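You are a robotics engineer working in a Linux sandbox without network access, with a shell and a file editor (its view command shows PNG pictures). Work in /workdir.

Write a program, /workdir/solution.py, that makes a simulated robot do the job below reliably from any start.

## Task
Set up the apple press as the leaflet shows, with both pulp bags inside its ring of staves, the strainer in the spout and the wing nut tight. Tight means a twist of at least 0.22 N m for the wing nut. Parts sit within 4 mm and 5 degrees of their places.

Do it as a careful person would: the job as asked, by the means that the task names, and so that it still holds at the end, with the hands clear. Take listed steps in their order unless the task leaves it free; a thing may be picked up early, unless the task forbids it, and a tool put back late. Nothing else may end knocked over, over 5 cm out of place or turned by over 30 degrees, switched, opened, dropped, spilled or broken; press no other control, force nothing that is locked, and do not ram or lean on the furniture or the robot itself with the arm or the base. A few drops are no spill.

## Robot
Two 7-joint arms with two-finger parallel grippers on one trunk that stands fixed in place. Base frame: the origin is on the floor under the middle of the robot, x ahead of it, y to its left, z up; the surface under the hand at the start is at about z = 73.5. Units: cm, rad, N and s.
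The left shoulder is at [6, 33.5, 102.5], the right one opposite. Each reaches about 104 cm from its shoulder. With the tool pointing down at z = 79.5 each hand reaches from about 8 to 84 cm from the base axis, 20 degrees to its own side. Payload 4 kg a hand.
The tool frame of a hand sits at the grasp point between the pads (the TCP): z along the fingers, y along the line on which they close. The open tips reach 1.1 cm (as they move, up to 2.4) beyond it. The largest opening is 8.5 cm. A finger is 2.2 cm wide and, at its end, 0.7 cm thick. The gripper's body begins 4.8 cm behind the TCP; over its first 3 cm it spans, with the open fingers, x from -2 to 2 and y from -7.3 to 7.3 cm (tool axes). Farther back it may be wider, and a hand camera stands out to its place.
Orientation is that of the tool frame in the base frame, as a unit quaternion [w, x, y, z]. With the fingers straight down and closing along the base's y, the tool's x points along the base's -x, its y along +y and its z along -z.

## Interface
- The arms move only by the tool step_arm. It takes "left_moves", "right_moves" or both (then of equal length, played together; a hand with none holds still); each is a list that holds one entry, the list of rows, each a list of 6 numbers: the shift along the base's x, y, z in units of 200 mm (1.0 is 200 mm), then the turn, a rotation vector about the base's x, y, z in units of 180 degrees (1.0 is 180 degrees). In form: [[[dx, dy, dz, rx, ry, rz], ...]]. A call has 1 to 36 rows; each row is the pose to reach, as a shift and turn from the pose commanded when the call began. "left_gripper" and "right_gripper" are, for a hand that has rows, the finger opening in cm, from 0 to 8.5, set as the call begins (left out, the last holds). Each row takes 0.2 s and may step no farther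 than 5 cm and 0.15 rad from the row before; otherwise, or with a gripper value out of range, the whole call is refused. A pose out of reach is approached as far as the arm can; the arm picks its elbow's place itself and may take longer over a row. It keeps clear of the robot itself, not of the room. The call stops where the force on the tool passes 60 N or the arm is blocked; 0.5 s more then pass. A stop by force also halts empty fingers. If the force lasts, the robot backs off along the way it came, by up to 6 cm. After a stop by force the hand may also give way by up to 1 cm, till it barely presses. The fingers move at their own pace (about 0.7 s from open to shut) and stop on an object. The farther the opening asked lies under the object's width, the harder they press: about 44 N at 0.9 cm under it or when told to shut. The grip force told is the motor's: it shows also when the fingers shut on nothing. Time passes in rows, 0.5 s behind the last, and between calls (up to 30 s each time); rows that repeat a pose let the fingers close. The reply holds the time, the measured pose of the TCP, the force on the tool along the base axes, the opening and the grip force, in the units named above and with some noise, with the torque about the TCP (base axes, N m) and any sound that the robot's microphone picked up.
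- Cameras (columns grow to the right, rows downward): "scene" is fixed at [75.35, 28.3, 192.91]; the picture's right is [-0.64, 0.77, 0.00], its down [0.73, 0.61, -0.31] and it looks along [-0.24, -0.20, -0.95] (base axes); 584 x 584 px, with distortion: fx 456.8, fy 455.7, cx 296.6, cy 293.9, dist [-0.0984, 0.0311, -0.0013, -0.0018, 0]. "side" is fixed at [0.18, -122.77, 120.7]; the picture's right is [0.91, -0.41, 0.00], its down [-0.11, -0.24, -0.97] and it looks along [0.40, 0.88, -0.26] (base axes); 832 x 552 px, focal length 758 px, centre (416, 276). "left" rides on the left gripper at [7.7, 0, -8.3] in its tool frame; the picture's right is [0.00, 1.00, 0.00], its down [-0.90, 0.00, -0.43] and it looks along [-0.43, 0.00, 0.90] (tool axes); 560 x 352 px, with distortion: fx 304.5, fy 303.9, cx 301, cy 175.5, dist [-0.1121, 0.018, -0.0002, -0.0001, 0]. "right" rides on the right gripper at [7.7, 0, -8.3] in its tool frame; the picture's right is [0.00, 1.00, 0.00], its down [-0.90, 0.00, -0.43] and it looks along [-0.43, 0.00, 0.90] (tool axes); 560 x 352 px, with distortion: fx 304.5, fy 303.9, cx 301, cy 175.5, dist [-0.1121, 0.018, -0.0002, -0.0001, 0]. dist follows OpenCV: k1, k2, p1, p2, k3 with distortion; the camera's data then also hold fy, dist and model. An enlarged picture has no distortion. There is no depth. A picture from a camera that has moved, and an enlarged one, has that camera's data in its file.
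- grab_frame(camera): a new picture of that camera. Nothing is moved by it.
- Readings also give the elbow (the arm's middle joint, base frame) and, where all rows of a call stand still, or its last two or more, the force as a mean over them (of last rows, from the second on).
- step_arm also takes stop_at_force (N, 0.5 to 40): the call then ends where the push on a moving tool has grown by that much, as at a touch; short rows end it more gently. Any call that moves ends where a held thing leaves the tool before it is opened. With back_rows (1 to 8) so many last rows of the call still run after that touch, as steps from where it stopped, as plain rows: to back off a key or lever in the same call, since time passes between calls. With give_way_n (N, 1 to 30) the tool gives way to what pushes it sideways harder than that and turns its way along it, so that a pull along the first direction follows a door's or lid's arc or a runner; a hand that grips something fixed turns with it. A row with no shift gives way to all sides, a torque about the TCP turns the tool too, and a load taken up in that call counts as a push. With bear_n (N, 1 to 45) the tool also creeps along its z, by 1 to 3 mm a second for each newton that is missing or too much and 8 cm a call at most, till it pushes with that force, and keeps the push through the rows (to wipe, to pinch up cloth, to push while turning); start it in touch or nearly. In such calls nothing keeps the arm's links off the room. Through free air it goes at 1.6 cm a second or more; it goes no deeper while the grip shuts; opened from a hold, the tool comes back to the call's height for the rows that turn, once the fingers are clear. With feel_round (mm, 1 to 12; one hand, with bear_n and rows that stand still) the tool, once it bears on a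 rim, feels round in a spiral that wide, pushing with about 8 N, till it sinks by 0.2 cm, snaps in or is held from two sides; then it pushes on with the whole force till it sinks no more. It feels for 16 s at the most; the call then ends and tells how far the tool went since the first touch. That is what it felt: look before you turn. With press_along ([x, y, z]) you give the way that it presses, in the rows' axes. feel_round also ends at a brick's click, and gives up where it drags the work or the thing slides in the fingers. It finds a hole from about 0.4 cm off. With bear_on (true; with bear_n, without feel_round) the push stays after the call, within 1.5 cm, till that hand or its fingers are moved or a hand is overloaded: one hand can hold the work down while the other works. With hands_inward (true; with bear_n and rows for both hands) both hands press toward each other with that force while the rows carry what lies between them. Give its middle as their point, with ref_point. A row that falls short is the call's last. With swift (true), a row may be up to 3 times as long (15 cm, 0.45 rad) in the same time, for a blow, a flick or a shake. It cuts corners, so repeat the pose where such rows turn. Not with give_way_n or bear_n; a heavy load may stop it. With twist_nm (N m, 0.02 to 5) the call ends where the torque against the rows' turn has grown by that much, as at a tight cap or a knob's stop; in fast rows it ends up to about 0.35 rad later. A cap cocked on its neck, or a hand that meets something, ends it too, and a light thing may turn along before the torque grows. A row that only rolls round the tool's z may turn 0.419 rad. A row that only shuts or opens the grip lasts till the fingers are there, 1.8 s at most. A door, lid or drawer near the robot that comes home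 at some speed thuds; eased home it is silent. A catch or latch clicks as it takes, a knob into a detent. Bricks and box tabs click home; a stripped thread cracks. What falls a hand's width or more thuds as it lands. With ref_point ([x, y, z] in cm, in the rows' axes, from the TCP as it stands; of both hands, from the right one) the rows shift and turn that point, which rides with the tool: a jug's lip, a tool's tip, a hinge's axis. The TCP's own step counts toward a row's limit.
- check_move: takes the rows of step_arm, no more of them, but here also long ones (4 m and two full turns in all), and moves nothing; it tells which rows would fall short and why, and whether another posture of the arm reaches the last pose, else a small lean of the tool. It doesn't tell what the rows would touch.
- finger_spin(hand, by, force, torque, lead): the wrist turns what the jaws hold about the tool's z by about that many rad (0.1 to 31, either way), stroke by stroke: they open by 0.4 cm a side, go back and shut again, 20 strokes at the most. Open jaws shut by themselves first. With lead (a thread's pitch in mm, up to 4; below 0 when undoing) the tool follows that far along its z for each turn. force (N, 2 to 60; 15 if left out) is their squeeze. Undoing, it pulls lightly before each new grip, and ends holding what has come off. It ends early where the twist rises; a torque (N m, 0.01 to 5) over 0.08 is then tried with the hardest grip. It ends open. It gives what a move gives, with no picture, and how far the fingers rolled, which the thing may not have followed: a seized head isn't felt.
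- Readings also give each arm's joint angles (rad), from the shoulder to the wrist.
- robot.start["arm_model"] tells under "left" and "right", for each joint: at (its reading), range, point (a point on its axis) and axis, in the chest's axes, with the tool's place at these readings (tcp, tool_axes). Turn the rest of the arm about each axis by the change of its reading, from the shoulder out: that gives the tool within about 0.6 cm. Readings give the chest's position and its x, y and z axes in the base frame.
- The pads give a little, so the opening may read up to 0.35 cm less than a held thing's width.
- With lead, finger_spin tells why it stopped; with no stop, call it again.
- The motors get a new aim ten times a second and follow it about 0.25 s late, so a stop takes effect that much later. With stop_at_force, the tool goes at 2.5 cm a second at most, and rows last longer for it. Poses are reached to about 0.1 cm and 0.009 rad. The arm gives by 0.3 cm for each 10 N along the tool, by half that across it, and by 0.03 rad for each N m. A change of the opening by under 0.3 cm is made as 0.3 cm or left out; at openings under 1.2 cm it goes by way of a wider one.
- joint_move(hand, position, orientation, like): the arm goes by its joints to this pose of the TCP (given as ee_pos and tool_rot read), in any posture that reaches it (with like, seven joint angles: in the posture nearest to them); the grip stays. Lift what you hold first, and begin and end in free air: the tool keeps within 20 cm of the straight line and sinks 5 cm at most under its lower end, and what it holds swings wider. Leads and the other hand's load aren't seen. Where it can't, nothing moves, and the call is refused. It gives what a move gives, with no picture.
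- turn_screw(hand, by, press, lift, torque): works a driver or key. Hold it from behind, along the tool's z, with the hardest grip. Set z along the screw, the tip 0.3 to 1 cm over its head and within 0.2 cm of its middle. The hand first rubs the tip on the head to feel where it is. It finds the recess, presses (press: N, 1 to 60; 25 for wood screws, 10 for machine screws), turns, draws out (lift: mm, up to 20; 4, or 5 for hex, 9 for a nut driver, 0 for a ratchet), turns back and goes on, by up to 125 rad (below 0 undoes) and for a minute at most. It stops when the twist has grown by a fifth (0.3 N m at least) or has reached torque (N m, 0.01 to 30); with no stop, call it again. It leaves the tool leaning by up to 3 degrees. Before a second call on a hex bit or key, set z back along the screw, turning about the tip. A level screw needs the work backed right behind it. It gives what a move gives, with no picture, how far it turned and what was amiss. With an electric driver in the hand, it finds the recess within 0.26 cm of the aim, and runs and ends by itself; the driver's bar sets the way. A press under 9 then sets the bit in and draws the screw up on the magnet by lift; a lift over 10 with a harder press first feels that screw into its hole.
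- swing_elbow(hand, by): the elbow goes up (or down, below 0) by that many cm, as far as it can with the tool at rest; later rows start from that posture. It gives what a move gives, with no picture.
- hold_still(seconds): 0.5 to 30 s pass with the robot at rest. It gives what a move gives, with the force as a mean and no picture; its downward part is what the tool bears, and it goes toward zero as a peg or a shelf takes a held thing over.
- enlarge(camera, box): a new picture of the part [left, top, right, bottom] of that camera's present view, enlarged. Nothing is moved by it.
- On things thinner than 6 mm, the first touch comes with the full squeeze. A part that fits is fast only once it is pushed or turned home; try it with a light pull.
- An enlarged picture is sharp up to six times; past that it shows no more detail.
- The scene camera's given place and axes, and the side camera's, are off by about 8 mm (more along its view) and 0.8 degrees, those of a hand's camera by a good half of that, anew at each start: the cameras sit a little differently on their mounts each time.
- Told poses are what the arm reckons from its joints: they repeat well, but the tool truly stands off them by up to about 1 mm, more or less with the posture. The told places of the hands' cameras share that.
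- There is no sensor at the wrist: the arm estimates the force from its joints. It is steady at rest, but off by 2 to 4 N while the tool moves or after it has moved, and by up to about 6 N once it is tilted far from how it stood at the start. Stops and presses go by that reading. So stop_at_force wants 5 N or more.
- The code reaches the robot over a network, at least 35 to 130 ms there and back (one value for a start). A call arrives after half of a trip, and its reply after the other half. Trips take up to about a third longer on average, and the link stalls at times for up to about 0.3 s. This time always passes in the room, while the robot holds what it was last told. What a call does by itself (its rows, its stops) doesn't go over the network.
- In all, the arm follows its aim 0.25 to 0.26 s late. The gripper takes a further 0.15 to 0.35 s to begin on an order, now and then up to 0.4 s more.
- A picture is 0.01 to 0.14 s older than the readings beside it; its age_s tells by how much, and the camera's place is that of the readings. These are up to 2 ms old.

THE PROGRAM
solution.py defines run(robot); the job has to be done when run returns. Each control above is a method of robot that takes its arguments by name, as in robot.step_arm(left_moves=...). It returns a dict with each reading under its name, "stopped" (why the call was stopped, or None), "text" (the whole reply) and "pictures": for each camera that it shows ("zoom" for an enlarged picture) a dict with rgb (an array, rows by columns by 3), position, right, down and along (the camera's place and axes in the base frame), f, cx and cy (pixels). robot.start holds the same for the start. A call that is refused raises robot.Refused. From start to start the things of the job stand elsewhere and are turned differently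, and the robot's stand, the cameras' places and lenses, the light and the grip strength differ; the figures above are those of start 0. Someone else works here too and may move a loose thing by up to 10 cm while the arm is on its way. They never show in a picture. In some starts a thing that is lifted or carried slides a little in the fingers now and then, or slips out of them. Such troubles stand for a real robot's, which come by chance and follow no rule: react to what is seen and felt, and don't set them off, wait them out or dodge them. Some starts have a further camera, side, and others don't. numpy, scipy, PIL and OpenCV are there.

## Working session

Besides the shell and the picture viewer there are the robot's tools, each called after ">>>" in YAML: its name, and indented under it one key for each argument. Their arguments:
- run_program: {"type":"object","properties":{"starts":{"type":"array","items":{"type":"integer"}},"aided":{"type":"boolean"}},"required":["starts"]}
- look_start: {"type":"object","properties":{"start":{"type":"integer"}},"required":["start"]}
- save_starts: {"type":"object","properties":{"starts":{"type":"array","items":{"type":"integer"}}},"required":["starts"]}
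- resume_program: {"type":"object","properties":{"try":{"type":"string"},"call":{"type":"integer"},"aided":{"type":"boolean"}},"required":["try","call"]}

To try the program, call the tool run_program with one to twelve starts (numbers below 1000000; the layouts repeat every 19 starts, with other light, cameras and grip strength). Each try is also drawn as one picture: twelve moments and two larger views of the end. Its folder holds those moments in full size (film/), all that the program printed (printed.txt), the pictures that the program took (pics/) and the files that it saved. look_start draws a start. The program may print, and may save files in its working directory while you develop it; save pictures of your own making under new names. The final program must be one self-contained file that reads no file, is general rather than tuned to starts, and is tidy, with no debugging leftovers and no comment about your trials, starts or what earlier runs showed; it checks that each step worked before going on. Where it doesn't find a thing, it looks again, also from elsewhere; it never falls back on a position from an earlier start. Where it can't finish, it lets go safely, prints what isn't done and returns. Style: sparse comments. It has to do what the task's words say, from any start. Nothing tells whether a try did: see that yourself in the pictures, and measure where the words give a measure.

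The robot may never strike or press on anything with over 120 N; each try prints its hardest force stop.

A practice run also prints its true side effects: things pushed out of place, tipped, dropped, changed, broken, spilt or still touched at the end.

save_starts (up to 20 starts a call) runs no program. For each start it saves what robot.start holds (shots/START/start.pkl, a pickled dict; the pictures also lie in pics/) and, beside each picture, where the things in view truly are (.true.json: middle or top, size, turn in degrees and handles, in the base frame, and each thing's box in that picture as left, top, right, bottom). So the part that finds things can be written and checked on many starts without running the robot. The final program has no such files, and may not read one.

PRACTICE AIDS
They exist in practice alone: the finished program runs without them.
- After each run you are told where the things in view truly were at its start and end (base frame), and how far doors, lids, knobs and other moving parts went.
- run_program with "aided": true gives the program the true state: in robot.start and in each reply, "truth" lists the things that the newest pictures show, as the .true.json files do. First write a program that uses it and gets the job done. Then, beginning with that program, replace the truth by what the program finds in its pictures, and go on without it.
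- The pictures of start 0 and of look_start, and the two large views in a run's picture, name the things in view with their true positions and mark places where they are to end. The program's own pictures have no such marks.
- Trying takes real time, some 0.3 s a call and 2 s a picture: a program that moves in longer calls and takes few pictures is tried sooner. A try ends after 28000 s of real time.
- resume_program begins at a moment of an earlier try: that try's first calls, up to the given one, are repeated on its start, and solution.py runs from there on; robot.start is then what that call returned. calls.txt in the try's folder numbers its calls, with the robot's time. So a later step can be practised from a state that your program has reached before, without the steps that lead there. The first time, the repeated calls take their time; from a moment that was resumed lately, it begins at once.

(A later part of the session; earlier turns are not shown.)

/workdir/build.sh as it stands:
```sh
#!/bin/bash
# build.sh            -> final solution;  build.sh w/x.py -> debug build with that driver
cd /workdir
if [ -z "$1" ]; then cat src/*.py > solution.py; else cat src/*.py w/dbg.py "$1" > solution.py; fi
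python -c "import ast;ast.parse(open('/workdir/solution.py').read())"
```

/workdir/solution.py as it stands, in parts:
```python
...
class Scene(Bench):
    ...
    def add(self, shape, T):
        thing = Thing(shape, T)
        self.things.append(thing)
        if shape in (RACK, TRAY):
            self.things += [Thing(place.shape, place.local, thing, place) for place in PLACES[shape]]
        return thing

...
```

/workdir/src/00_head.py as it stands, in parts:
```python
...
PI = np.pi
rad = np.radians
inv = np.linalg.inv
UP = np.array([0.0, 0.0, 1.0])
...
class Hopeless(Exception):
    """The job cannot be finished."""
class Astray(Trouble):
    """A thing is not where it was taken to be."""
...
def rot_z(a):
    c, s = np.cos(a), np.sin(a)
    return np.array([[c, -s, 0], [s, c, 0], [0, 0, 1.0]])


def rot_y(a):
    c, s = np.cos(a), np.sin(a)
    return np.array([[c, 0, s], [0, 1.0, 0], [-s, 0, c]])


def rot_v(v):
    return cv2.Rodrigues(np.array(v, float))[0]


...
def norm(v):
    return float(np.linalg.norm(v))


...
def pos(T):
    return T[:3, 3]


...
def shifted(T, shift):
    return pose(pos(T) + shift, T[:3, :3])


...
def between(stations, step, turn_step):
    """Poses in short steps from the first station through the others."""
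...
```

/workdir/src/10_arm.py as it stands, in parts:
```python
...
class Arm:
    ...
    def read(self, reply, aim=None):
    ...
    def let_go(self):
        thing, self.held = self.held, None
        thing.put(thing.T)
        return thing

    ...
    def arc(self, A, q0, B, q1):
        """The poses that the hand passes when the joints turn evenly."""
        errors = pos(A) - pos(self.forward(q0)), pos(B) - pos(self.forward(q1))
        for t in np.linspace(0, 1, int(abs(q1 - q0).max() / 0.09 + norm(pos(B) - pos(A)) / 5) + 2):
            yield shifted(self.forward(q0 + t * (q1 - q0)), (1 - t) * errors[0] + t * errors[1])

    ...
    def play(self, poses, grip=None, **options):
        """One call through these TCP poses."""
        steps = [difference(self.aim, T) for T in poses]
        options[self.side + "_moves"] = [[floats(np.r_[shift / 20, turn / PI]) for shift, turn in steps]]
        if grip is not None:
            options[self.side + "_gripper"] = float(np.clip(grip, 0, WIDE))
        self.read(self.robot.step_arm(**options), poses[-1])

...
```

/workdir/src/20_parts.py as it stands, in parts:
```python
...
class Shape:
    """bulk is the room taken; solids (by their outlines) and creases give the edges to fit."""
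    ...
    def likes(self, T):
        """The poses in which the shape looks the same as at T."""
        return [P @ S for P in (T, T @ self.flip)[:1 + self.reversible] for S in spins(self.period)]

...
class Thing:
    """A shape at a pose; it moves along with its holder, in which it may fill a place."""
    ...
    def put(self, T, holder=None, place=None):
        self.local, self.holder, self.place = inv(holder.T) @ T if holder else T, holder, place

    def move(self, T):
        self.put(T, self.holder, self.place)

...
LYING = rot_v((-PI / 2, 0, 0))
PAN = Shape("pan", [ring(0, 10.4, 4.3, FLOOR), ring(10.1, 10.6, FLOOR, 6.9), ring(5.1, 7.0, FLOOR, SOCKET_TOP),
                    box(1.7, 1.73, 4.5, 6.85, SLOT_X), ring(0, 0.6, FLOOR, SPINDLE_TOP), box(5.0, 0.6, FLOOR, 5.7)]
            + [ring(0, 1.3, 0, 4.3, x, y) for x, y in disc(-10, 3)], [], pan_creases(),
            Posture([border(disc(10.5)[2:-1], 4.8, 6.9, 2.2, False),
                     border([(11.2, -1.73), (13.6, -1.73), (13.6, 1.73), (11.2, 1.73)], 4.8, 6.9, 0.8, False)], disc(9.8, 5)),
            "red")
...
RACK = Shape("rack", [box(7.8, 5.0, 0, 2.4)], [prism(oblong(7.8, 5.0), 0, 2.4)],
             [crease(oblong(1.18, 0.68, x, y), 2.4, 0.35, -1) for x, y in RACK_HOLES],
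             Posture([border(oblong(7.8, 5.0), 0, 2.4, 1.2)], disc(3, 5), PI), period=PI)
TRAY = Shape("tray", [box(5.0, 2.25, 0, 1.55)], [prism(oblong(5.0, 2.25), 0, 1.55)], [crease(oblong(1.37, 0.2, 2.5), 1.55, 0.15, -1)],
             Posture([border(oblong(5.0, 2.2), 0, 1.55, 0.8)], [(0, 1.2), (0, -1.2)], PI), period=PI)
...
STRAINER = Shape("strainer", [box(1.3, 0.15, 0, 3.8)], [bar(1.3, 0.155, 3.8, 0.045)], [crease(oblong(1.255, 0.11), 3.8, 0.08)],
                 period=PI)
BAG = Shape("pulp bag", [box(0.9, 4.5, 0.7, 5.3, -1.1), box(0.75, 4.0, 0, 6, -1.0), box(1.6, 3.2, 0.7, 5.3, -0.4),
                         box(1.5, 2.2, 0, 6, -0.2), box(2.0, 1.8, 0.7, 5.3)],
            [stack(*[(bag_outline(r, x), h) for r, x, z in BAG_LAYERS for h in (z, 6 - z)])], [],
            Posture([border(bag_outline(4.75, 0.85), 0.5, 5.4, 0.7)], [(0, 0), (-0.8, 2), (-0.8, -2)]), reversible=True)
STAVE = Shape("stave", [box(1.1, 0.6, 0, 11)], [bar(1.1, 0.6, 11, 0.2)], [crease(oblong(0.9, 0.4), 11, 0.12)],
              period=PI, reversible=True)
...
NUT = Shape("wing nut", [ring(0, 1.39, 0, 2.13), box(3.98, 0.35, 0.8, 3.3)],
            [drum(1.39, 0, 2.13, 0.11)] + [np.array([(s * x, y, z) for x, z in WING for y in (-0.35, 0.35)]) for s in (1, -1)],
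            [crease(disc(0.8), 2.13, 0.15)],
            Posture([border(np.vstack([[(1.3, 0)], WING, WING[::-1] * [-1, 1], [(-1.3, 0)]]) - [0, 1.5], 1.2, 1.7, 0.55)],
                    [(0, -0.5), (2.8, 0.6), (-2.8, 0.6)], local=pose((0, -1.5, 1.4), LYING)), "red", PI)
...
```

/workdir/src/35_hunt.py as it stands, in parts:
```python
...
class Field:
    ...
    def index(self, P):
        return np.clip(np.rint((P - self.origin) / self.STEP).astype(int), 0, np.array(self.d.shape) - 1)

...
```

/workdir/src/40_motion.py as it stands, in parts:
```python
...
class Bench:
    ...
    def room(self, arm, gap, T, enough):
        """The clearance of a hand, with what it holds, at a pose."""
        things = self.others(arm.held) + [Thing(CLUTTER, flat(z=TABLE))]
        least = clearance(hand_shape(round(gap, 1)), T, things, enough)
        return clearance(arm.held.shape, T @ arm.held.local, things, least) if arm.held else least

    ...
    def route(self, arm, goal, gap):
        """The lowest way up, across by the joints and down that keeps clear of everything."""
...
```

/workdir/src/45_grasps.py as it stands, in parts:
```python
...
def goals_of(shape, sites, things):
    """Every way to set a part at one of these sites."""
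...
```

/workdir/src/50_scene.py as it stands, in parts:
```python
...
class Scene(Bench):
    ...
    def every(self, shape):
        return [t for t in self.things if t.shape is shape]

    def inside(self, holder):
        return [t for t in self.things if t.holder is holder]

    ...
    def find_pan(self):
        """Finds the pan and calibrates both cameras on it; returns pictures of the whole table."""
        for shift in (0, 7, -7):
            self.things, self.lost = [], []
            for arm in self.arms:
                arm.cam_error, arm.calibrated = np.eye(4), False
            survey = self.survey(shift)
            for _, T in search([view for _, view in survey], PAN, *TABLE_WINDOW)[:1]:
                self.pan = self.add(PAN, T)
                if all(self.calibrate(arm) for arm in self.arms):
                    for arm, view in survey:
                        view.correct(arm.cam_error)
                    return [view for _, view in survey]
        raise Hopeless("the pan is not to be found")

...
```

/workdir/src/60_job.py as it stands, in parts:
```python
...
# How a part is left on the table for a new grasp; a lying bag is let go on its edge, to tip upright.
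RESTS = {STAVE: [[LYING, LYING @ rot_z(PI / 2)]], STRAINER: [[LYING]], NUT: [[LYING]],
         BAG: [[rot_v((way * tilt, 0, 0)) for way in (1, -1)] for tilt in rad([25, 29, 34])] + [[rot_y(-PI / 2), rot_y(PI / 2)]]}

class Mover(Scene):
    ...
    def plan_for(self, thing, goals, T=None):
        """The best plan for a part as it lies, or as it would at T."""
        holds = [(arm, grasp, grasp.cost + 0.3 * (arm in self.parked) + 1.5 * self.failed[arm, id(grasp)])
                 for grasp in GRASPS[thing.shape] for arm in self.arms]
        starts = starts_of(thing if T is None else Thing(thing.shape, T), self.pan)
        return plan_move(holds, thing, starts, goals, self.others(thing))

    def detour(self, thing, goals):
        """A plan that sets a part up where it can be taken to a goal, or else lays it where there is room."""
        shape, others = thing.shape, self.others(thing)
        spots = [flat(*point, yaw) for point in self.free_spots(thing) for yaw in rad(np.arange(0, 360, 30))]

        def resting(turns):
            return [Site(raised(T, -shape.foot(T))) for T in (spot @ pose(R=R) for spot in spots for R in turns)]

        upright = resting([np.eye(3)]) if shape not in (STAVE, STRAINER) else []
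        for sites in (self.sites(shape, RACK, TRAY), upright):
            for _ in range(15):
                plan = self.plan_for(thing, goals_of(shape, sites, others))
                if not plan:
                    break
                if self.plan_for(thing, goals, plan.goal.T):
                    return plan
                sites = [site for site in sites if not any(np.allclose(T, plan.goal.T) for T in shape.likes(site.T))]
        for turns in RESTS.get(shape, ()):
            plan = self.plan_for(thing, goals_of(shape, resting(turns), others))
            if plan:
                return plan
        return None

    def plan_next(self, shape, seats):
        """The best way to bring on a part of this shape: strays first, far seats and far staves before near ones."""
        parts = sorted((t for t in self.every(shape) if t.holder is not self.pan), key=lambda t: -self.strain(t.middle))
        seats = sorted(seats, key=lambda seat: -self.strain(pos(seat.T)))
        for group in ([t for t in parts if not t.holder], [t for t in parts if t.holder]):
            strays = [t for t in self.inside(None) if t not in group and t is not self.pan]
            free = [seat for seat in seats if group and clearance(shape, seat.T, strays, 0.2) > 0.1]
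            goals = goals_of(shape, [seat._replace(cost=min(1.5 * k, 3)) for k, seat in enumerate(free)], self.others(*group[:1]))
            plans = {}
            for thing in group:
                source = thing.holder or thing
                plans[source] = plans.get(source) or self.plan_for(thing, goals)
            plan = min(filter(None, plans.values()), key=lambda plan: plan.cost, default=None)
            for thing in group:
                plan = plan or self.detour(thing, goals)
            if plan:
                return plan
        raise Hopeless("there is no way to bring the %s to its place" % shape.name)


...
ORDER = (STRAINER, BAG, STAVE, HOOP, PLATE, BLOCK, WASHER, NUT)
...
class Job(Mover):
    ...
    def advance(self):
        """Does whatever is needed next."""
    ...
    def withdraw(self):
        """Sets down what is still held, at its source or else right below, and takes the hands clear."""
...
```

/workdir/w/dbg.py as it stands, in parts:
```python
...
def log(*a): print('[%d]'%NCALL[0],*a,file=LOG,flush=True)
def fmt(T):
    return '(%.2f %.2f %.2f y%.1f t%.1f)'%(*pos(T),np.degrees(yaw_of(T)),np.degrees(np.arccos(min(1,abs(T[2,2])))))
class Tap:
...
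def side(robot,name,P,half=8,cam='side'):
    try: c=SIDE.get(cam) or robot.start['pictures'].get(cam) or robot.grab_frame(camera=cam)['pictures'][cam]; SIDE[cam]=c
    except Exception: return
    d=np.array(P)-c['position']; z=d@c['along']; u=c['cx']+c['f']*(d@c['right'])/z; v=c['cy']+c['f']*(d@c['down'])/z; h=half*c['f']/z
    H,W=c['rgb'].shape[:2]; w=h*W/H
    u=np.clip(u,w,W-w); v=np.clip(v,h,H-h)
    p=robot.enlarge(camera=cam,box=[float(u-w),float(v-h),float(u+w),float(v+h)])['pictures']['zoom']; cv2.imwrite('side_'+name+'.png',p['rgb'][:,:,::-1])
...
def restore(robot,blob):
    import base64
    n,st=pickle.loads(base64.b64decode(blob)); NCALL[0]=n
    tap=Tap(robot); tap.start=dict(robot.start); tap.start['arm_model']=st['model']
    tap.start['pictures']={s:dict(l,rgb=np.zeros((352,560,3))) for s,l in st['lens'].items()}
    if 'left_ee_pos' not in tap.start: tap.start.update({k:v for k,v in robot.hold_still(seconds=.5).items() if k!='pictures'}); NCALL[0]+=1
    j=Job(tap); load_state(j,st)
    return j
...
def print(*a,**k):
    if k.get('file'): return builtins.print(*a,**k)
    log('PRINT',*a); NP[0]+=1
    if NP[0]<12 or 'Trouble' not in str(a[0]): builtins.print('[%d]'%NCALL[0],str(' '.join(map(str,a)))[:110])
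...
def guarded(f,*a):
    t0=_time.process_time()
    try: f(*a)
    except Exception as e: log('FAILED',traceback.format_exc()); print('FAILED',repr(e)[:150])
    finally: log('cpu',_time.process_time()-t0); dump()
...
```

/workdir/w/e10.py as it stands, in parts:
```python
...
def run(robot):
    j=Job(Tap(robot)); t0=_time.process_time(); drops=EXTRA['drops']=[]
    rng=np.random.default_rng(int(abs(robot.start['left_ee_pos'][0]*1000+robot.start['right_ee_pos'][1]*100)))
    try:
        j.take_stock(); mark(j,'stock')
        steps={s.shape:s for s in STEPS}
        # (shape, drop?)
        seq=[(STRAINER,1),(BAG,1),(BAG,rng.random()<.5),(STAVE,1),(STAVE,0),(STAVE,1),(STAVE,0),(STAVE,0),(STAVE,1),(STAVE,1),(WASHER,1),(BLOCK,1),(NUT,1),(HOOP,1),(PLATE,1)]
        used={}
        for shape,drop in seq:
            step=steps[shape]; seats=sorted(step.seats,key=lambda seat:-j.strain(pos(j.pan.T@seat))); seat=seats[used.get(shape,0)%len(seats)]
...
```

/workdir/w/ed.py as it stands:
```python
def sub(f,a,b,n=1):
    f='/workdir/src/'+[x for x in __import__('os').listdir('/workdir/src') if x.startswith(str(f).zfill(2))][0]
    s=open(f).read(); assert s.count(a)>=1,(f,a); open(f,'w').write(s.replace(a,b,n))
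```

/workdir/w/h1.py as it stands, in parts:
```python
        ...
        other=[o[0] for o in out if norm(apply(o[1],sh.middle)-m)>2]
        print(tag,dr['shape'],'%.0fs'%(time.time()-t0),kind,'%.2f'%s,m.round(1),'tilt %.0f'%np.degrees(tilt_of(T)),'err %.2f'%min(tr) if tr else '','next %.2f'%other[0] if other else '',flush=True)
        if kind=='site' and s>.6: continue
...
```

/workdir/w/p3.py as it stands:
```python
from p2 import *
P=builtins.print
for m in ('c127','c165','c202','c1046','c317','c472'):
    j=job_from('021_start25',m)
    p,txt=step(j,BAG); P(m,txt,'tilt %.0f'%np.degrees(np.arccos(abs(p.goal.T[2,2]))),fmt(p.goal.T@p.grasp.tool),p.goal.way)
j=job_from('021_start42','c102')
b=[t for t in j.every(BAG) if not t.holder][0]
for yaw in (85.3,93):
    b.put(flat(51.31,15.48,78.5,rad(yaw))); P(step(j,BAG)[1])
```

```bash
cd /workdir/w && python - <<'E'
from ed import sub
s=open('/workdir/src/60_job.py').read()
i=s.index('        upright = resting([np.eye(3)])'); j=s.index('    def plan_next(')
s=s[:i]+'''        onward, any_plan = list(goals), None
        for sites in [self.sites(shape, RACK, TRAY)] + [resting(turns) for turns in RESTS.get(shape, [[UPRIGHT]])]:
            stops = goals_of(shape, sites, others)
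            for _ in range(12):
                plan = self.plan_for(thing, stops)
                if not plan:
                    break
                if self.plan_for(thing, onward, plan.goal.T):
                    return plan
                any_plan = any_plan or plan
                stops = [stop for stop in stops if not any(np.allclose(T, stop.T) for T in shape.likes(plan.goal.T))]
            onward += stops
        return any_plan

'''+s[j:]
open('/workdir/src/60_job.py','w').write(s)
sub(60,'"""A plan that sets a part up where it can be taken to a goal, or else lays it where there is room."""','"""A plan that brings a part to a stop from which it can be taken on toward the goals."""')
sub(60,'''RESTS = {STAVE: [[LYING, LYING @ rot_z(PI / 2)]], STRAINER: [[LYING]], NUT: [[LYING]],
         BAG: [[rot_v((way * tilt, 0, 0)) for way in (1, -1)] for tilt in rad([25, 29, 34])] + [[rot_y(-PI / 2), rot_y(PI / 2)]]}''',
'''UPRIGHT = np.eye(3)
RESTS = {STAVE: [[LYING, LYING @ rot_z(PI / 2)]], STRAINER: [[LYING]], NUT: [[UPRIGHT], [LYING]],
         BAG: [[UPRIGHT], *[[rot_v((way * tilt, 0, 0)) for way in (1, -1)] for tilt in rad([29, 34])], [rot_y(-PI / 2), rot_y(PI / 2)]]}''')
E
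python p3.py
cat > e12.py <<'E'
TRUTH=[None]
_ga=Tap.__getattr__
def ga(s,n):
    f=_ga(s,n)
    def call(**k):
        out=f(**k)
        if out.get('truth'): TRUTH[0]=out['truth']
        return out
    return call
Tap.__getattr__=ga
_loc2=Scene.locate
def loc2(self,t):
    try: _loc2(self,t)
    finally:
        if TRUTH[0]:
            c=sorted([np.array(x['centre']) for x in TRUTH[0] if t.shape.name in x['name']],key=lambda c:norm(c-t.middle))
            log('TRUTH',t.shape.name,c[0] if c else None,'err %.2f'%norm(c[0]-t.middle) if c else '')
Scene.locate=loc2
DROPPED=set(); RNG=[None]
_sd=Mover.set_down
def sd(j,a,grasp,site,shaken,anyhow=False):
    t=a.held; rng=RNG[0]
    if id(t) not in DROPPED:
        DROPPED.add(id(t))
        if rng.random()<CHANCE.get(t.shape,0):
            up,down,q=j.route(a,shifted(site.T,site.pull+(site.slack+site.rise)*UP)@inv(t.local),a.gap)
            if rng.random()<UPSHARE.get(t.shape,.6) and len(up)>1: path=between(up,2.,.1); f=rng.random()**2; kind='up'
            else:
                if len(up)>1: a.move(*up[1:])
                path=between(list(a.arc(a.T,a.q,down[0],q)),3.,.12); f=rng.random()**1.5; kind='swing'
            k=int(f*(len(path)-1))
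            for i in range(0,k,30): a.play(path[i:min(i+30,k)])
            a.held=None; a.play(path[k:k+3],grip=min(8.5,a.gap+1.)); a.held=t
            log('DROP',t.shape.name,kind,fmt(t.T)); raise Astray(a.let_go(),'dropped '+kind)
    _sd(j,a,grasp,site,shaken,anyhow)
Mover.set_down=sd
def droprun(j,until=None):
    RNG[0]=np.random.default_rng(int(abs(j.robot.start['left_ee_pos'][0]*1000+j.robot.start['right_ee_pos'][1]*100)))
    n=0; res=[]; cur=None
    for step in range(90):
        if j.outline is not None and not j.lost and until and until(j): break
        try:
            now=len(j.inside(j.pan)) if j.pan else 0
            n=n+1 if now==cur else 0; cur=now
            if n>14 and not(j.left.held or j.right.held): raise Hopeless('loop')
            j.advance()
        except j.troubles as e:
            log('PRINT Trouble:',e)
            if 'dropped' in str(e) or 'slipped' in str(e): res.append(e.thing.shape.name[:5]+('*' if 'slipped' in str(e) else ''))
            if isinstance(e,Astray) and e.thing not in j.lost: j.lost.append(e.thing)
        except Hopeless as e:
            print('HOPELESS',e); n=0
            shape=next((s for s in ORDER if j.sites(s,PAN)),None)
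            if shape is None or 'pan is not' in str(e): break
            bad=(j.lost+[t for t in j.every(shape) if not t.holder]+[t for t in j.every(shape) if t.holder is not j.pan])[0]
            if bad.shape not in ORDER: break
            site=j.sites(bad.shape,PAN)[0]
            if bad in j.lost: j.lost.remove(bad)
            else: j.things.append(Thing(Shape('junk',bad.shape.bulk),bad.T)); globals()['JUNK%d'%len(j.things)]=j.things[-1].shape
            bad.put(site.T,j.pan,site.place)
            if shape not in(STRAINER,STAVE): break
        if j.tight: break
    j.withdraw(); print('drops',' '.join(res),'seated',len(j.inside(j.pan)),'tight',j.tight); side(j.robot,'end',pos(j.pan.T)+11*UP,12)
E
cat > d1.py <<'E'
CHANCE={STRAINER:.8,BAG:.8,STAVE:.8}; UPSHARE={STAVE:.15}
def run(robot): guarded(lambda: droprun(Job(Tap(robot)),lambda j: len(j.inside(j.pan))>=7))
E
cat e12.py d1.py > drv.py; cd ..; ./build.sh w/drv.py
```

```text
c127 pulp  l c4.4 w6.0 lean 58>66 table lev 101 3.3s tilt 29 (65.48 43.03 79.44 y-151.3 t65.7) [-0.58  0.81  0.  ]
c165 pulp  r c4.6 w6.0 lean 58>66 table lev 96 2.8s tilt 29 (32.85 11.94 79.44 y91.3 t65.7) [-1.   0.1  0. ]
c202 pulp  l c6.5 w6.0 lean 45>70 table lev 89 2.5s tilt 29 (65.85 43.14 79.37 y-168.8 t70.0) [-0.32  0.95  0.  ]
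c1046 pulp  r c1.0 w6.0 lean 0>0 table lev 84 4.9s tilt 90 (37.00 12.00 76.49 y90.0 t0.0) [-0.  0.  1.]
c317 pulp  l c9.2 w6.0 lean 45>70 table lev 91 2.9s tilt 29 (65.85 43.14 79.37 y-168.8 t70.0) [-0.32  0.95  0.  ]
c472 pulp  r c1.0 w6.0 lean 0>0 table lev 84 4.8s tilt 90 (37.00 12.00 76.49 y90.0 t0.0) [-0.  0.  1.]
pulp  l c4.2 w3.9 lean 20>20 pan lev 105 0.9s
pulp  l c4.6 w3.9 lean 20>20 pan lev 105 0.4s
```

>>> run_program:
  starts: [50,51,52,53,54,55,56,57,58,59]
  aided: true

```text
start 50: the program ran to its end; ended at 872 s after 307 calls; force stops 0; side effects: bp pan on the floor; bp pulp1 on the floor; bp strainer on the floor; picture: runs/022_start50/film.png
truly, at the start (base frame, cm): apple press pan middle [55.9, -0.7, 83.4], turned -82.0 degrees; beech stave middle [53.1, 24.0, 79.6], turned -11.0 degrees; beech stave middle [58.4, 22.9, 79.6], turned -11.0 degrees; beech stave middle [63.7, 21.8, 79.6], turned -11.0 degrees; beech stave middle [52.1, 18.9, 79.6], turned -11.0 degrees; beech stave middle [57.4, 17.8, 79.6], turned -11.0 degrees; beech stave middle [62.7, 16.7, 79.6], turned -11.0 degrees; beech stave middle [49.5, -18.2, 79.6], turned 3.0 degrees; beech stave middle [54.9, -17.9, 79.6], turned 3.0 degrees; beech stave middle [60.3, -17.6, 79.6], turned 3.0 degrees; beech stave middle [49.7, -23.4, 79.6], turned 3.0 degrees; beech stave middle [55.1, -23.1, 79.6], turned 3.0 degrees; beech stave middle [60.5, -22.8, 79.6], turned 3.0 degrees; apple pulp bag middle [42.0, 32.4, 76.5], turned -152.0 degrees; apple pulp bag middle [39.9, 51.1, 76.5], turned 66.0 degrees; spout strainer middle [39.2, 22.3, 75.8], turned -92.0 degrees
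truly, at the end (base frame, cm): apple press pan middle [19.1, -54.2, 9.9], turned -108.0 degrees; beech stave middle [72.7, 15.1, 79.6], turned -110.0 degrees; beech stave middle [70.3, 10.3, 79.6], turned -110.0 degrees; beech stave middle [68.4, 5.2, 79.6], turned -110.0 degrees; beech stave middle [67.3, 17.1, 79.6], turned -110.0 degrees; beech stave middle [65.9, 11.9, 79.6], turned -110.0 degrees; beech stave middle [64.1, 9.0, 80.3], turned -111.0 degrees; beech stave middle [45.7, -48.8, 79.6], turned 69.0 degrees; beech stave middle [47.6, -43.8, 79.6], turned 69.0 degrees; beech stave middle [49.2, -38.7, 79.6], turned 69.0 degrees; beech stave middle [50.5, -50.7, 79.6], turned 69.0 degrees; beech stave middle [52.5, -45.7, 79.6], turned 69.0 degrees; beech stave middle [54.5, -40.7, 79.6], turned 69.0 degrees; apple pulp bag middle [14.9, -77.1, 2.0], turned 160.0 degrees; apple pulp bag middle [55.7, 18.0, 75.5], turned -74.0 degrees; spout strainer middle [31.9, 8.2, 0.1], turned -46.0 degrees
[305] HOPELESS there is no way to bring the pulp bag to its place
[306] drops pulp  pulp * pulp  pulp * pulp * seated 3 tight False

start 51: the program ran to its end; ended at 1620 s after 605 calls; force stops 0; side effects: none; picture: runs/022_start51/film.png
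truly, at the start (base frame, cm): apple press pan middle [64.4, 13.7, 83.4], turned -92.0 degrees; beech stave middle [59.3, 34.9, 79.6], turned 11.0 degrees; beech stave middle [64.6, 35.9, 79.6], turned 11.0 degrees; beech stave middle [69.9, 37.0, 79.6], turned 11.0 degrees; beech stave middle [60.3, 29.8, 79.6], turned 11.0 degrees; beech stave middle [65.6, 30.8, 79.6], turned 11.0 degrees; beech stave middle [70.9, 31.9, 79.6], turned 11.0 degrees; beech stave middle [60.7, -3.1, 79.6], turned -18.0 degrees; beech stave middle [65.8, -4.8, 79.6], turned -18.0 degrees; beech stave middle [71.0, -6.4, 79.6], turned -18.0 degrees; beech stave middle [59.1, -8.1, 79.6], turned -18.0 degrees; beech stave middle [64.2, -9.7, 79.6], turned -18.0 degrees; beech stave middle [69.4, -11.4, 79.6], turned -18.0 degrees; apple pulp bag middle [44.5, 45.7, 76.5], turned -31.0 degrees; apple pulp bag middle [45.7, 58.8, 76.5], turned -105.0 degrees; spout strainer middle [43.2, 30.6, 75.8], turned -116.0 degrees
truly, at the end (base frame, cm): apple press pan middle [64.4, 13.7, 83.4], turned -92.0 degrees; beech stave middle [59.3, 34.9, 79.6], turned 11.0 degrees; beech stave middle [64.6, 35.9, 79.6], turned 11.0 degrees; beech stave middle [71.4, 14.9, 83.8], turned 14.0 degrees; beech stave middle [60.3, 29.8, 79.6], turned 11.0 degrees; beech stave middle [65.6, 30.8, 79.6], turned 11.0 degrees; beech stave middle [63.6, 24.3, 74.6], turned 75.0 degrees; beech stave middle [60.7, -3.1, 79.6], turned -18.0 degrees; beech stave middle [63.8, 7.9, 84.0], turned -17.0 degrees; beech stave middle [71.3, 11.9, 84.0], turned 73.0 degrees; beech stave middle [59.1, -8.1, 79.6], turned -18.0 degrees; beech stave middle [66.9, 7.8, 84.0], turned 13.0 degrees; beech stave middle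 [69.6, 9.3, 84.0], turned 43.0 degrees; apple pulp bag middle [65.5, 16.4, 81.5], turned 87.0 degrees; apple pulp bag middle [65.6, 10.7, 81.5], turned -91.0 degrees; spout strainer middle [48.0, 40.5, 73.6], turned -28.0 degrees
[110] HOPELESS there is no way to bring the strainer to its place
[604] drops strai pulp  pulp  stave stave stave stave stave stave seated 7 tight False

start 52: the program ran to its end; ended at 971 s after 353 calls; force stops 0; side effects: none; picture: runs/022_start52/film.png
truly, at the start (base frame, cm): apple press pan middle [49.6, 13.1, 83.4], turned -97.0 degrees; beech stave middle [43.7, 35.7, 79.6], turned 4.0 degrees; beech stave middle [49.1, 36.1, 79.6], turned 4.0 degrees; beech stave middle [54.5, 36.4, 79.6], turned 4.0 degrees; beech stave middle [44.1, 30.5, 79.6], turned 4.0 degrees; beech stave middle [49.5, 30.9, 79.6], turned 4.0 degrees; beech stave middle [54.9, 31.2, 79.6], turned 4.0 degrees; beech stave middle [45.1, -2.9, 79.6], turned 0.0 degrees; beech stave middle [50.5, -2.9, 79.6], turned 0.0 degrees; beech stave middle [55.9, -2.9, 79.6], turned 0.0 degrees; beech stave middle [45.1, -8.1, 79.6], turned 0.0 degrees; beech stave middle [50.5, -8.1, 79.6], turned 0.0 degrees; beech stave middle [55.9, -8.1, 79.6], turned 0.0 degrees; apple pulp bag middle [33.8, 48.4, 76.5], turned -33.0 degrees; apple pulp bag middle [49.6, 47.5, 76.5], turned 75.0 degrees; spout strainer middle [33.0, 34.5, 75.8], turned -93.0 degrees
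truly, at the end (base frame, cm): apple press pan middle [49.6, 13.1, 83.4], turned -97.0 degrees; beech stave middle [43.7, 35.7, 79.6], turned 4.0 degrees; beech stave middle [49.1, 36.1, 79.6], turned 4.0 degrees; beech stave middle [54.5, 36.4, 79.6], turned 4.0 degrees; beech stave middle [44.1, 30.5, 79.6], turned 4.0 degrees; beech stave middle [49.5, 30.9, 79.6], turned 4.0 degrees; beech stave middle [54.9, 31.2, 79.6], turned 4.0 degrees; beech stave middle [45.1, -2.9, 79.6], turned 0.0 degrees; beech stave middle [56.8, 13.8, 84.0], turned 98.0 degrees; beech stave middle [54.5, 8.2, 84.0], turned 39.0 degrees; beech stave middle [45.1, -8.1, 79.6], turned 0.0 degrees; beech stave middle [51.6, 7.0, 84.0], turned -172.0 degrees; beech stave middle [56.4, 10.7, 84.0], turned 68.0 degrees; apple pulp bag middle [51.5, 15.8, 81.5], turned 80.0 degrees; apple pulp bag middle [50.6, 10.0, 81.5], turned -96.0 degrees; spout strainer middle [33.1, 34.6, 75.8], turned -92.0 degrees
[106] HOPELESS there is no way to bring the strainer to its place
[352] drops strai pulp  stave stave stave stave seated 7 tight False

start 53: the program ran to its end; ended at 1037 s after 377 calls; force stops 0; side effects: none; picture: runs/022_start53/film.png
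truly, at the start (base frame, cm): apple press pan middle [63.2, 16.7, 83.4], turned -96.0 degrees; beech stave middle [54.5, 38.5, 79.6], turned -1.0 degrees; beech stave middle [59.9, 38.4, 79.6], turned -1.0 degrees; beech stave middle [65.3, 38.4, 79.6], turned -1.0 degrees; beech stave middle [54.4, 33.3, 79.6], turned -1.0 degrees; beech stave middle [59.8, 33.2, 79.6], turned -1.0 degrees; beech stave middle [65.2, 33.2, 79.6], turned -1.0 degrees; beech stave middle [50.0, -6.4, 79.6], turned 31.0 degrees; beech stave middle [54.6, -3.7, 79.6], turned 31.0 degrees; beech stave middle [59.3, -0.9, 79.6], turned 31.0 degrees; beech stave middle [52.6, -10.9, 79.6], turned 31.0 degrees; beech stave middle [57.3, -8.1, 79.6], turned 31.0 degrees; beech stave middle [61.9, -5.4, 79.6], turned 31.0 degrees; apple pulp bag middle [46.4, 51.9, 76.5], turned -156.0 degrees; apple pulp bag middle [54.9, 62.2, 76.5], turned -180.0 degrees; spout strainer middle [43.5, 38.8, 75.8], turned -79.0 degrees
truly, at the end (base frame, cm): apple press pan middle [63.2, 16.7, 83.4], turned -96.0 degrees; beech stave middle [54.5, 38.5, 79.6], turned -1.0 degrees; beech stave middle [59.9, 38.4, 79.6], turned -1.0 degrees; beech stave middle [65.3, 38.4, 79.6], turned -1.0 degrees; beech stave middle [54.4, 33.3, 79.6], turned -1.0 degrees; beech stave middle [59.8, 33.2, 79.6], turned -1.0 degrees; beech stave middle [65.2, 33.2, 79.6], turned -1.0 degrees; beech stave middle [50.0, -6.4, 79.6], turned 31.0 degrees; beech stave middle [54.6, -3.7, 79.6], turned 31.0 degrees; beech stave middle [59.3, -0.9, 79.6], turned 31.0 degrees; beech stave middle [52.6, -10.9, 79.6], turned 31.0 degrees; beech stave middle [57.3, -8.1, 79.6], turned 31.0 degrees; beech stave middle [61.9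, -5.4, 79.6], turned 31.0 degrees; apple pulp bag middle [57.1, 53.3, 75.5], turned 60.0 degrees; apple pulp bag middle [64.3, 13.8, 81.5], turned -95.0 degrees; spout strainer middle [50.3, 28.9, 73.6], turned -137.0 degrees
[88] HOPELESS there is no way to bring the strainer to its place
[375] HOPELESS loop
[376] drops strai pulp  seated 3 tight False

start 54: the program ran to its end; ended at 373 s after 134 calls; force stops 0; side effects: none; picture: runs/022_start54/film.png
truly, at the start (base frame, cm): apple press pan middle [65.0, 12.9, 83.4], turned -85.0 degrees; beech stave middle [60.4, 37.7, 79.6], turned -8.0 degrees; beech stave middle [65.7, 36.9, 79.6], turned -8.0 degrees; beech stave middle [71.0, 36.1, 79.6], turned -8.0 degrees; beech stave middle [59.6, 32.6, 79.6], turned -8.0 degrees; beech stave middle [64.9, 31.8, 79.6], turned -8.0 degrees; beech stave middle [70.3, 31.0, 79.6], turned -8.0 degrees; beech stave middle [59.4, -4.1, 79.6], turned -4.0 degrees; beech stave middle [64.7, -4.4, 79.6], turned -4.0 degrees; beech stave middle [70.1, -4.8, 79.6], turned -4.0 degrees; beech stave middle [59.0, -9.2, 79.6], turned -4.0 degrees; beech stave middle [64.4, -9.6, 79.6], turned -4.0 degrees; beech stave middle [69.8, -10.0, 79.6], turned -4.0 degrees; apple pulp bag middle [57.1, 56.9, 76.5], turned 71.0 degrees; apple pulp bag middle [42.0, 49.3, 76.5], turned 131.0 degrees; spout strainer middle [51.4, 36.6, 75.8], turned -90.0 degrees
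truly, at the end (base frame, cm): apple press pan middle [65.0, 12.9, 83.4], turned -85.0 degrees; beech stave middle [60.3, 38.2, 79.6], turned -10.0 degrees; beech stave middle [65.6, 37.2, 79.6], turned -10.0 degrees; beech stave middle [70.9, 36.2, 79.6], turned -11.0 degrees; beech stave middle [59.1, 33.6, 79.7], turned -10.0 degrees; beech stave middle [64.8, 32.6, 79.6], turned -10.0 degrees; beech stave middle [70.0, 31.1, 79.6], turned -10.0 degrees; beech stave middle [59.4, -4.1, 79.6], turned -4.0 degrees; beech stave middle [64.7, -4.4, 79.6], turned -4.0 degrees; beech stave middle [70.1, -4.8, 79.6], turned -4.0 degrees; beech stave middle [59.0, -9.2, 79.6], turned -4.0 degrees; beech stave middle [64.4, -9.6, 79.6], turned -4.0 degrees; beech stave middle [69.8, -10.0, 79.6], turned -4.0 degrees; apple pulp bag middle [66.4, 60.6, 75.5], turned 107.0 degrees; apple pulp bag middle [65.8, 26.8, 76.9], turned 79.0 degrees; spout strainer middle [54.2, 12.0, 80.4], turned 95.0 degrees
[132] HOPELESS there is no way to bring the pulp bag to its place
[133] drops pulp  pulp  seated 2 tight False

start 55: the program ran to its end; ended at 1108 s after 417 calls; force stops 0; side effects: none; picture: runs/022_start55/film.png
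truly, at the start (base frame, cm): apple press pan middle [60.6, 16.2, 83.4], turned 89.0 degrees; beech stave middle [54.4, 40.6, 79.6], turned -7.0 degrees; beech stave middle [59.8, 39.9, 79.6], turned -7.0 degrees; beech stave middle [65.2, 39.2, 79.6], turned -7.0 degrees; beech stave middle [53.8, 35.4, 79.6], turned -7.0 degrees; beech stave middle [59.2, 34.8, 79.6], turned -7.0 degrees; beech stave middle [64.5, 34.1, 79.6], turned -7.0 degrees; beech stave middle [52.1, -6.0, 79.6], turned 15.0 degrees; beech stave middle [57.3, -4.6, 79.6], turned 15.0 degrees; beech stave middle [62.5, -3.2, 79.6], turned 15.0 degrees; beech stave middle [53.5, -11.0, 79.6], turned 15.0 degrees; beech stave middle [58.7, -9.6, 79.6], turned 15.0 degrees; beech stave middle [63.9, -8.2, 79.6], turned 15.0 degrees; apple pulp bag middle [49.7, 49.3, 76.5], turned 107.0 degrees; apple pulp bag middle [45.9, 63.4, 76.5], turned 63.0 degrees; spout strainer middle [42.5, 32.1, 75.8], turned -93.0 degrees
truly, at the end (base frame, cm): apple press pan middle [60.6, 16.2, 83.4], turned 89.0 degrees; beech stave middle [54.4, 40.6, 79.6], turned -7.0 degrees; beech stave middle [65.3, 17.7, 84.0], turned -77.0 degrees; beech stave middle [65.2, 14.6, 84.0], turned -107.0 degrees; beech stave middle [53.8, 35.4, 79.6], turned -7.0 degrees; beech stave middle [59.2, 34.7, 79.6], turned -7.0 degrees; beech stave middle [63.6, 11.9, 84.0], turned 43.0 degrees; beech stave middle [52.1, -6.0, 79.6], turned 15.0 degrees; beech stave middle [57.3, -4.6, 79.6], turned 15.0 degrees; beech stave middle [55.0, 12.1, 84.0], turned 134.0 degrees; beech stave middle [53.5, -11.0, 79.6], turned 15.0 degrees; beech stave middle [58.7, -9.6, 79.6], turned 15.0 degrees; beech stave middle [63.9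, -8.2, 79.6], turned 15.0 degrees; apple pulp bag middle [59.6, 19.0, 81.5], turned 87.0 degrees; apple pulp bag middle [59.6, 13.4, 81.5], turned -88.0 degrees; spout strainer middle [71.4, 16.0, 80.4], turned 89.0 degrees
[416] drops strai pulp  pulp  stave stave seated 7 tight False

start 56: the program ran to its end; ended at 1042 s after 374 calls; force stops 0; side effects: none; picture: runs/022_start56/film.png
truly, at the start (base frame, cm): apple press pan middle [64.3, 1.6, 83.4], turned -89.0 degrees; beech stave middle [58.9, 24.6, 79.6], turned -6.0 degrees; beech stave middle [64.3, 24.0, 79.6], turned -6.0 degrees; beech stave middle [69.7, 23.5, 79.6], turned -6.0 degrees; beech stave middle [58.4, 19.4, 79.6], turned -6.0 degrees; beech stave middle [63.7, 18.9, 79.6], turned -6.0 degrees; beech stave middle [69.1, 18.3, 79.6], turned -6.0 degrees; beech stave middle [61.6, -14.8, 79.6], turned 5.0 degrees; beech stave middle [67.0, -14.4, 79.6], turned 5.0 degrees; beech stave middle [72.4, -13.9, 79.6], turned 5.0 degrees; beech stave middle [62.0, -20.0, 79.6], turned 5.0 degrees; beech stave middle [67.4, -19.5, 79.6], turned 5.0 degrees; beech stave middle [72.8, -19.1, 79.6], turned 5.0 degrees; apple pulp bag middle [51.0, 36.7, 76.5], turned -177.0 degrees; apple pulp bag middle [53.3, 49.5, 76.5], turned -110.0 degrees; spout strainer middle [51.7, 21.9, 75.8], turned -89.0 degrees
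truly, at the end (base frame, cm): apple press pan middle [64.3, 1.6, 83.4], turned -89.0 degrees; beech stave middle [58.9, 24.6, 79.6], turned -6.0 degrees; beech stave middle [64.3, 24.0, 79.6], turned -6.0 degrees; beech stave middle [69.7, 23.5, 79.6], turned -6.0 degrees; beech stave middle [58.4, 19.4, 79.6], turned -6.0 degrees; beech stave middle [63.7, 18.9, 79.6], turned -6.0 degrees; beech stave middle [69.1, 18.3, 79.6], turned -6.0 degrees; beech stave middle [61.6, -14.8, 79.6], turned 5.0 degrees; beech stave middle [67.0, -14.4, 79.6], turned 5.0 degrees; beech stave middle [72.4, -13.9, 79.6], turned 5.0 degrees; beech stave middle [62.0, -20.0, 79.6], turned 5.0 degrees; beech stave middle [67.4, -19.5, 79.6], turned 5.0 degrees; beech stave middle [72.8, -19.1, 79.6], turned 5.0 degrees; apple pulp bag middle [65.5, -1.2, 81.5], turned -87.0 degrees; apple pulp bag middle [68.1, -28.6, 75.5], turned 152.0 degrees; spout strainer middle [53.5, 4.1, 73.6], turned 157.0 degrees
[88] HOPELESS there is no way to bring the strainer to its place
[372] HOPELESS loop
[373] drops strai pulp  seated 3 tight False

start 57: the program ran to its end; ended at 1344 s after 502 calls; force stops 0; side effects: none; picture: runs/022_start57/film.png
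truly, at the start (base frame, cm): apple press pan middle [54.5, 2.1, 83.4], turned -90.0 degrees; beech stave middle [46.2, 31.7, 79.6], turned 6.0 degrees; beech stave middle [51.5, 32.3, 79.6], turned 6.0 degrees; beech stave middle [56.9, 32.9, 79.6], turned 6.0 degrees; beech stave middle [46.8, 26.5, 79.6], turned 6.0 degrees; beech stave middle [52.1, 27.1, 79.6], turned 6.0 degrees; beech stave middle [57.5, 27.7, 79.6], turned 6.0 degrees; beech stave middle [34.9, -14.0, 79.6], turned 1.0 degrees; beech stave middle [40.3, -13.9, 79.6], turned 1.0 degrees; beech stave middle [45.7, -13.8, 79.6], turned 1.0 degrees; beech stave middle [35.0, -19.2, 79.6], turned 1.0 degrees; beech stave middle [40.4, -19.1, 79.6], turned 1.0 degrees; beech stave middle [45.8, -19.0, 79.6], turned 1.0 degrees; apple pulp bag middle [34.2, 8.1, 76.5], turned 154.0 degrees; apple pulp bag middle [33.6, 53.8, 76.5], turned 16.0 degrees; spout strainer middle [34.6, 27.8, 75.8], turned -95.0 degrees
truly, at the end (base frame, cm): apple press pan middle [54.5, 2.1, 83.4], turned -90.0 degrees; beech stave middle [46.2, 31.7, 79.6], turned 6.0 degrees; beech stave middle [51.5, 32.3, 79.6], turned 6.0 degrees; beech stave middle [51.5, -2.1, 84.0], turned -45.0 degrees; beech stave middle [46.8, 26.5, 79.6], turned 6.0 degrees; beech stave middle [57.3, -3.7, 84.0], turned -165.0 degrees; beech stave middle [57.3, 7.9, 84.0], turned 165.0 degrees; beech stave middle [34.9, -14.0, 79.6], turned 1.0 degrees; beech stave middle [40.3, -13.9, 79.6], turned 1.0 degrees; beech stave middle [58.0, -10.5, 74.1], turned 73.0 degrees; beech stave middle [35.0, -19.2, 79.6], turned 1.0 degrees; beech stave middle [40.4, -19.1, 79.6], turned 1.0 degrees; beech stave middle [45.8, -19.0, 79.6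], turned 1.0 degrees; apple pulp bag middle [55.9, -0.8, 81.5], turned -87.0 degrees; apple pulp bag middle [55.9, 5.0, 81.5], turned 89.0 degrees; spout strainer middle [43.8, 2.1, 80.4], turned 90.0 degrees
[499] HOPELESS loop
[501] drops pulp  stave stave stave stave seated 6 tight False

start 58: the program ran to its end; ended at 1592 s after 534 calls; force stops 0; side effects: none; picture: runs/022_start58/film.png
truly, at the start (base frame, cm): apple press pan middle [55.6, 8.3, 83.4], turned -89.0 degrees; beech stave middle [49.2, 37.0, 79.6], turned -10.0 degrees; beech stave middle [54.5, 36.1, 79.6], turned -10.0 degrees; beech stave middle [59.8, 35.2, 79.6], turned -10.0 degrees; beech stave middle [48.3, 31.9, 79.6], turned -10.0 degrees; beech stave middle [53.6, 31.0, 79.6], turned -10.0 degrees; beech stave middle [59.0, 30.1, 79.6], turned -10.0 degrees; beech stave middle [46.8, -8.7, 79.6], turned -5.0 degrees; beech stave middle [52.2, -9.2, 79.6], turned -5.0 degrees; beech stave middle [57.5, -9.6, 79.6], turned -5.0 degrees; beech stave middle [46.4, -13.9, 79.6], turned -5.0 degrees; beech stave middle [51.7, -14.3, 79.6], turned -5.0 degrees; beech stave middle [57.1, -14.8, 79.6], turned -5.0 degrees; apple pulp bag middle [74.3, 44.7, 76.5], turned 99.0 degrees; apple pulp bag middle [77.5, 31.7, 76.5], turned 54.0 degrees; spout strainer middle [37.0, 34.1, 75.8], turned -78.0 degrees
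truly, at the end (base frame, cm): apple press pan middle [55.6, 8.3, 83.4], turned -89.0 degrees; beech stave middle [49.2, 37.0, 79.6], turned -10.0 degrees; beech stave middle [54.5, 36.1, 79.6], turned -10.0 degrees; beech stave middle [59.8, 35.2, 79.6], turned -10.0 degrees; beech stave middle [48.3, 31.9, 79.6], turned -10.0 degrees; beech stave middle [53.6, 31.0, 79.6], turned -10.0 degrees; beech stave middle [59.0, 30.1, 79.6], turned -10.0 degrees; beech stave middle [46.8, -8.7, 79.6], turned -5.0 degrees; beech stave middle [52.2, -9.2, 79.6], turned -5.0 degrees; beech stave middle [57.5, -9.6, 79.6], turned -5.0 degrees; beech stave middle [46.4, -13.9, 79.6], turned -5.0 degrees; beech stave middle [51.7, -14.3, 79.6], turned -5.0 degrees; beech stave middle [57.1, -14.8, 79.6], turned -5.0 degrees; apple pulp bag middle [72.5, 28.6, 75.5], turned 30.0 degrees; apple pulp bag middle [56.9, 11.2, 81.5], turned 91.0 degrees; spout strainer middle [36.0, 34.6, 76.4], turned 42.0 degrees
[225] HOPELESS loop
[531] HOPELESS loop
[533] drops strai pulp  pulp  seated 3 tight False

start 59: the program ran to its end; ended at 1249 s after 443 calls; force stops 0; side effects: none; picture: runs/022_start59/film.png
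truly, at the start (base frame, cm): apple press pan middle [53.0, 4.7, 83.4], turned -97.0 degrees; beech stave middle [49.4, 26.2, 79.6], turned -1.0 degrees; beech stave middle [54.8, 26.0, 79.6], turned -1.0 degrees; beech stave middle [60.2, 25.9, 79.6], turned -1.0 degrees; beech stave middle [49.3, 21.0, 79.6], turned -1.0 degrees; beech stave middle [54.7, 20.8, 79.6], turned -1.0 degrees; beech stave middle [60.1, 20.7, 79.6], turned -1.0 degrees; beech stave middle [38.8, -12.5, 79.6], turned 2.0 degrees; beech stave middle [44.2, -12.3, 79.6], turned 2.0 degrees; beech stave middle [49.6, -12.2, 79.6], turned 2.0 degrees; beech stave middle [39.0, -17.7, 79.6], turned 2.0 degrees; beech stave middle [44.4, -17.5, 79.6], turned 2.0 degrees; beech stave middle [49.8, -17.4, 79.6], turned 2.0 degrees; apple pulp bag middle [30.9, 35.7, 76.5], turned -60.0 degrees; apple pulp bag middle [44.6, 45.8, 76.5], turned 163.0 degrees; spout strainer middle [41.1, 28.3, 75.8], turned -93.0 degrees
truly, at the end (base frame, cm): apple press pan middle [53.1, 4.7, 83.4], turned -97.0 degrees; beech stave middle [49.4, 26.2, 79.6], turned -1.0 degrees; beech stave middle [54.8, 26.0, 79.6], turned -1.0 degrees; beech stave middle [60.2, 5.5, 84.0], turned 98.0 degrees; beech stave middle [49.3, 21.0, 79.6], turned -1.0 degrees; beech stave middle [55.1, -1.3, 84.0], turned -172.0 degrees; beech stave middle [58.0, -0.1, 84.0], turned 38.0 degrees; beech stave middle [38.8, -12.5, 79.6], turned 2.0 degrees; beech stave middle [44.2, -12.3, 79.6], turned 2.0 degrees; beech stave middle [59.8, 2.4, 84.0], turned -112.0 degrees; beech stave middle [39.0, -17.7, 79.6], turned 2.0 degrees; beech stave middle [44.4, -17.5, 79.6], turned 2.0 degrees; beech stave middle [49.8,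 -17.4, 79.6], turned 2.0 degrees; apple pulp bag middle [53.9, 1.8, 81.5], turned -95.0 degrees; apple pulp bag middle [54.6, 7.4, 81.5], turned 81.0 degrees; spout strainer middle [41.1, 28.6, 76.3], turned -93.0 degrees
[223] HOPELESS the strainer is not to be found
[442] drops strai pulp  pulp  stave stave seated 7 tight False
```

```bash
cd /workdir; cat > w/brief.sh <<'E'
#!/bin/bash
# brief.sh RUN [from-pattern]
grep -E "PLAN|PRINT|DROP|LOCATED|TRUTH|FAILED|HOPELESS" /workdir/runs/$1*/log.txt | sed -e 's/pull \[0. 0.\] //; s/ slack 0$//' | cut -c1-${2:-170}
E
chmod +x w/brief.sh; w/brief.sh 022_start50
```

```text
[60] PLAN strainer left cost 0.1 w 2.6 g 0 tray (39.12 22.33 78.88 y-2.1 t0.0) -> pan (45.17 -2.18 83.48 y-171.9 t0.0)
[76] PLAN pulp bag left cost 1.6 w 3.9 g 29 table (42.40 49.97 79.82 y-24.0 t20.0) -> pan (54.70 -3.69 84.82 y-171.9 t20.0)
[85] DROP pulp bag up (39.98 51.00 82.27 y66.1 t0.2)
[85] PRINT Trouble: the pulp bag dropped up
[102] LOCATED pulp bag (41.41 51.03 73.50 y66.7 t0.0) [41.41 51.03 76.5 ] table
[102] TRUTH pulp bag [41.4 51.  76.5] err 0.03
[102] PLAN pulp bag left cost 1.7 w 3.9 g 41 table (43.96 49.93 79.82 y156.7 t20.0) -> pan (54.70 -3.69 84.82 y8.1 t20.0)
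[110] PRINT Trouble: the pulp bag slipped out of the fingers
[127] LOCATED pulp bag (52.11 55.15 75.50 y-169.2 t90.0) [49.11 55.03 75.5 ] table
[127] TRUTH pulp bag [49.1 55.  75.5] err 0.03
[127] PLAN pulp bag left cost 2.7 w 3.9 g 40 table (40.62 34.64 79.88 y-62.2 t12.0) -> pan (54.88 -3.67 84.88 y8.1 t12.0)
[136] DROP pulp bag up (41.75 32.28 84.73 y-152.3 t0.2)
[136] PRINT Trouble: the pulp bag dropped up
[153] LOCATED pulp bag (39.67 35.55 73.50 y-135.8 t0.0) [39.67 35.55 76.5 ] table
[153] TRUTH pulp bag [39.8 35.6 76.5] err 0.14
[153] PLAN pulp bag left cost 3.1 w 3.9 g 17 table (41.61 33.56 79.82 y-45.8 t20.0) -> pan (53.89 1.95 84.82 y-171.9 t20.0)
[169] PLAN pulp bag left cost 4.3 w 6.0 g 93 table (49.00 57.86 76.02 y-87.6 t58.0) -> table (47.48 45.03 79.44 y-151.3 t65.7)
[193] PRINT Trouble: the pulp bag did not stay in its place
[209] LOCATED pulp bag (50.31 44.83 75.50 y56.7 t90.0) [52.87 43.27 75.5 ] table
[209] TRUTH pulp bag [52.9 43.3 75.5] err 0.04
[209] PLAN pulp bag right cost 5.1 w 6.0 g 93 table (51.39 40.85 76.02 y58.6 t58.0) -> table (37.03 6.63 79.44 y-121.3 t65.7)
[217] PRINT Trouble: the pulp bag slipped out of the fingers
[235] LOCATED pulp bag (50.17 44.40 75.50 y55.6 t90.0) [52.76 42.9  75.5 ] table
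[235] TRUTH pulp bag [52.8 42.9 75.5] err 0.04
[235] PLAN pulp bag right cost 5.2 w 6.0 g 83 table (51.34 40.44 76.02 y59.8 t58.0) -> table (37.03 6.63 79.44 y-121.3 t65.7)
[259] PRINT Trouble: the pulp bag did not stay in its place
[277] LOCATED pulp bag (39.52 8.00 75.50 y87.0 t90.0) [42.52  8.04 75.5 ] table
[277] TRUTH pulp bag [42.5  8.  75.5] err 0.04
[277] PLAN pulp bag left cost 6.6 w 6.0 g 92 table (42.48 10.74 76.20 y-89.3 t45.0) -> table (47.85 45.14 79.37 y-168.8 t70.0)
[288] PRINT Trouble: the pulp bag slipped out of the fingers
[305] LOCATED pulp bag (58.48 18.85 75.50 y178.0 t90.0) [55.59 18.02 75.5 ] table
[305] TRUTH pulp bag [55.7 18.  75.5] err 0.11
[305] PRINT HOPELESS there is no way to bring the pulp bag to its place
[306] PRINT drops pulp  pulp * pulp  pulp * pulp * seated 3 tight False
```

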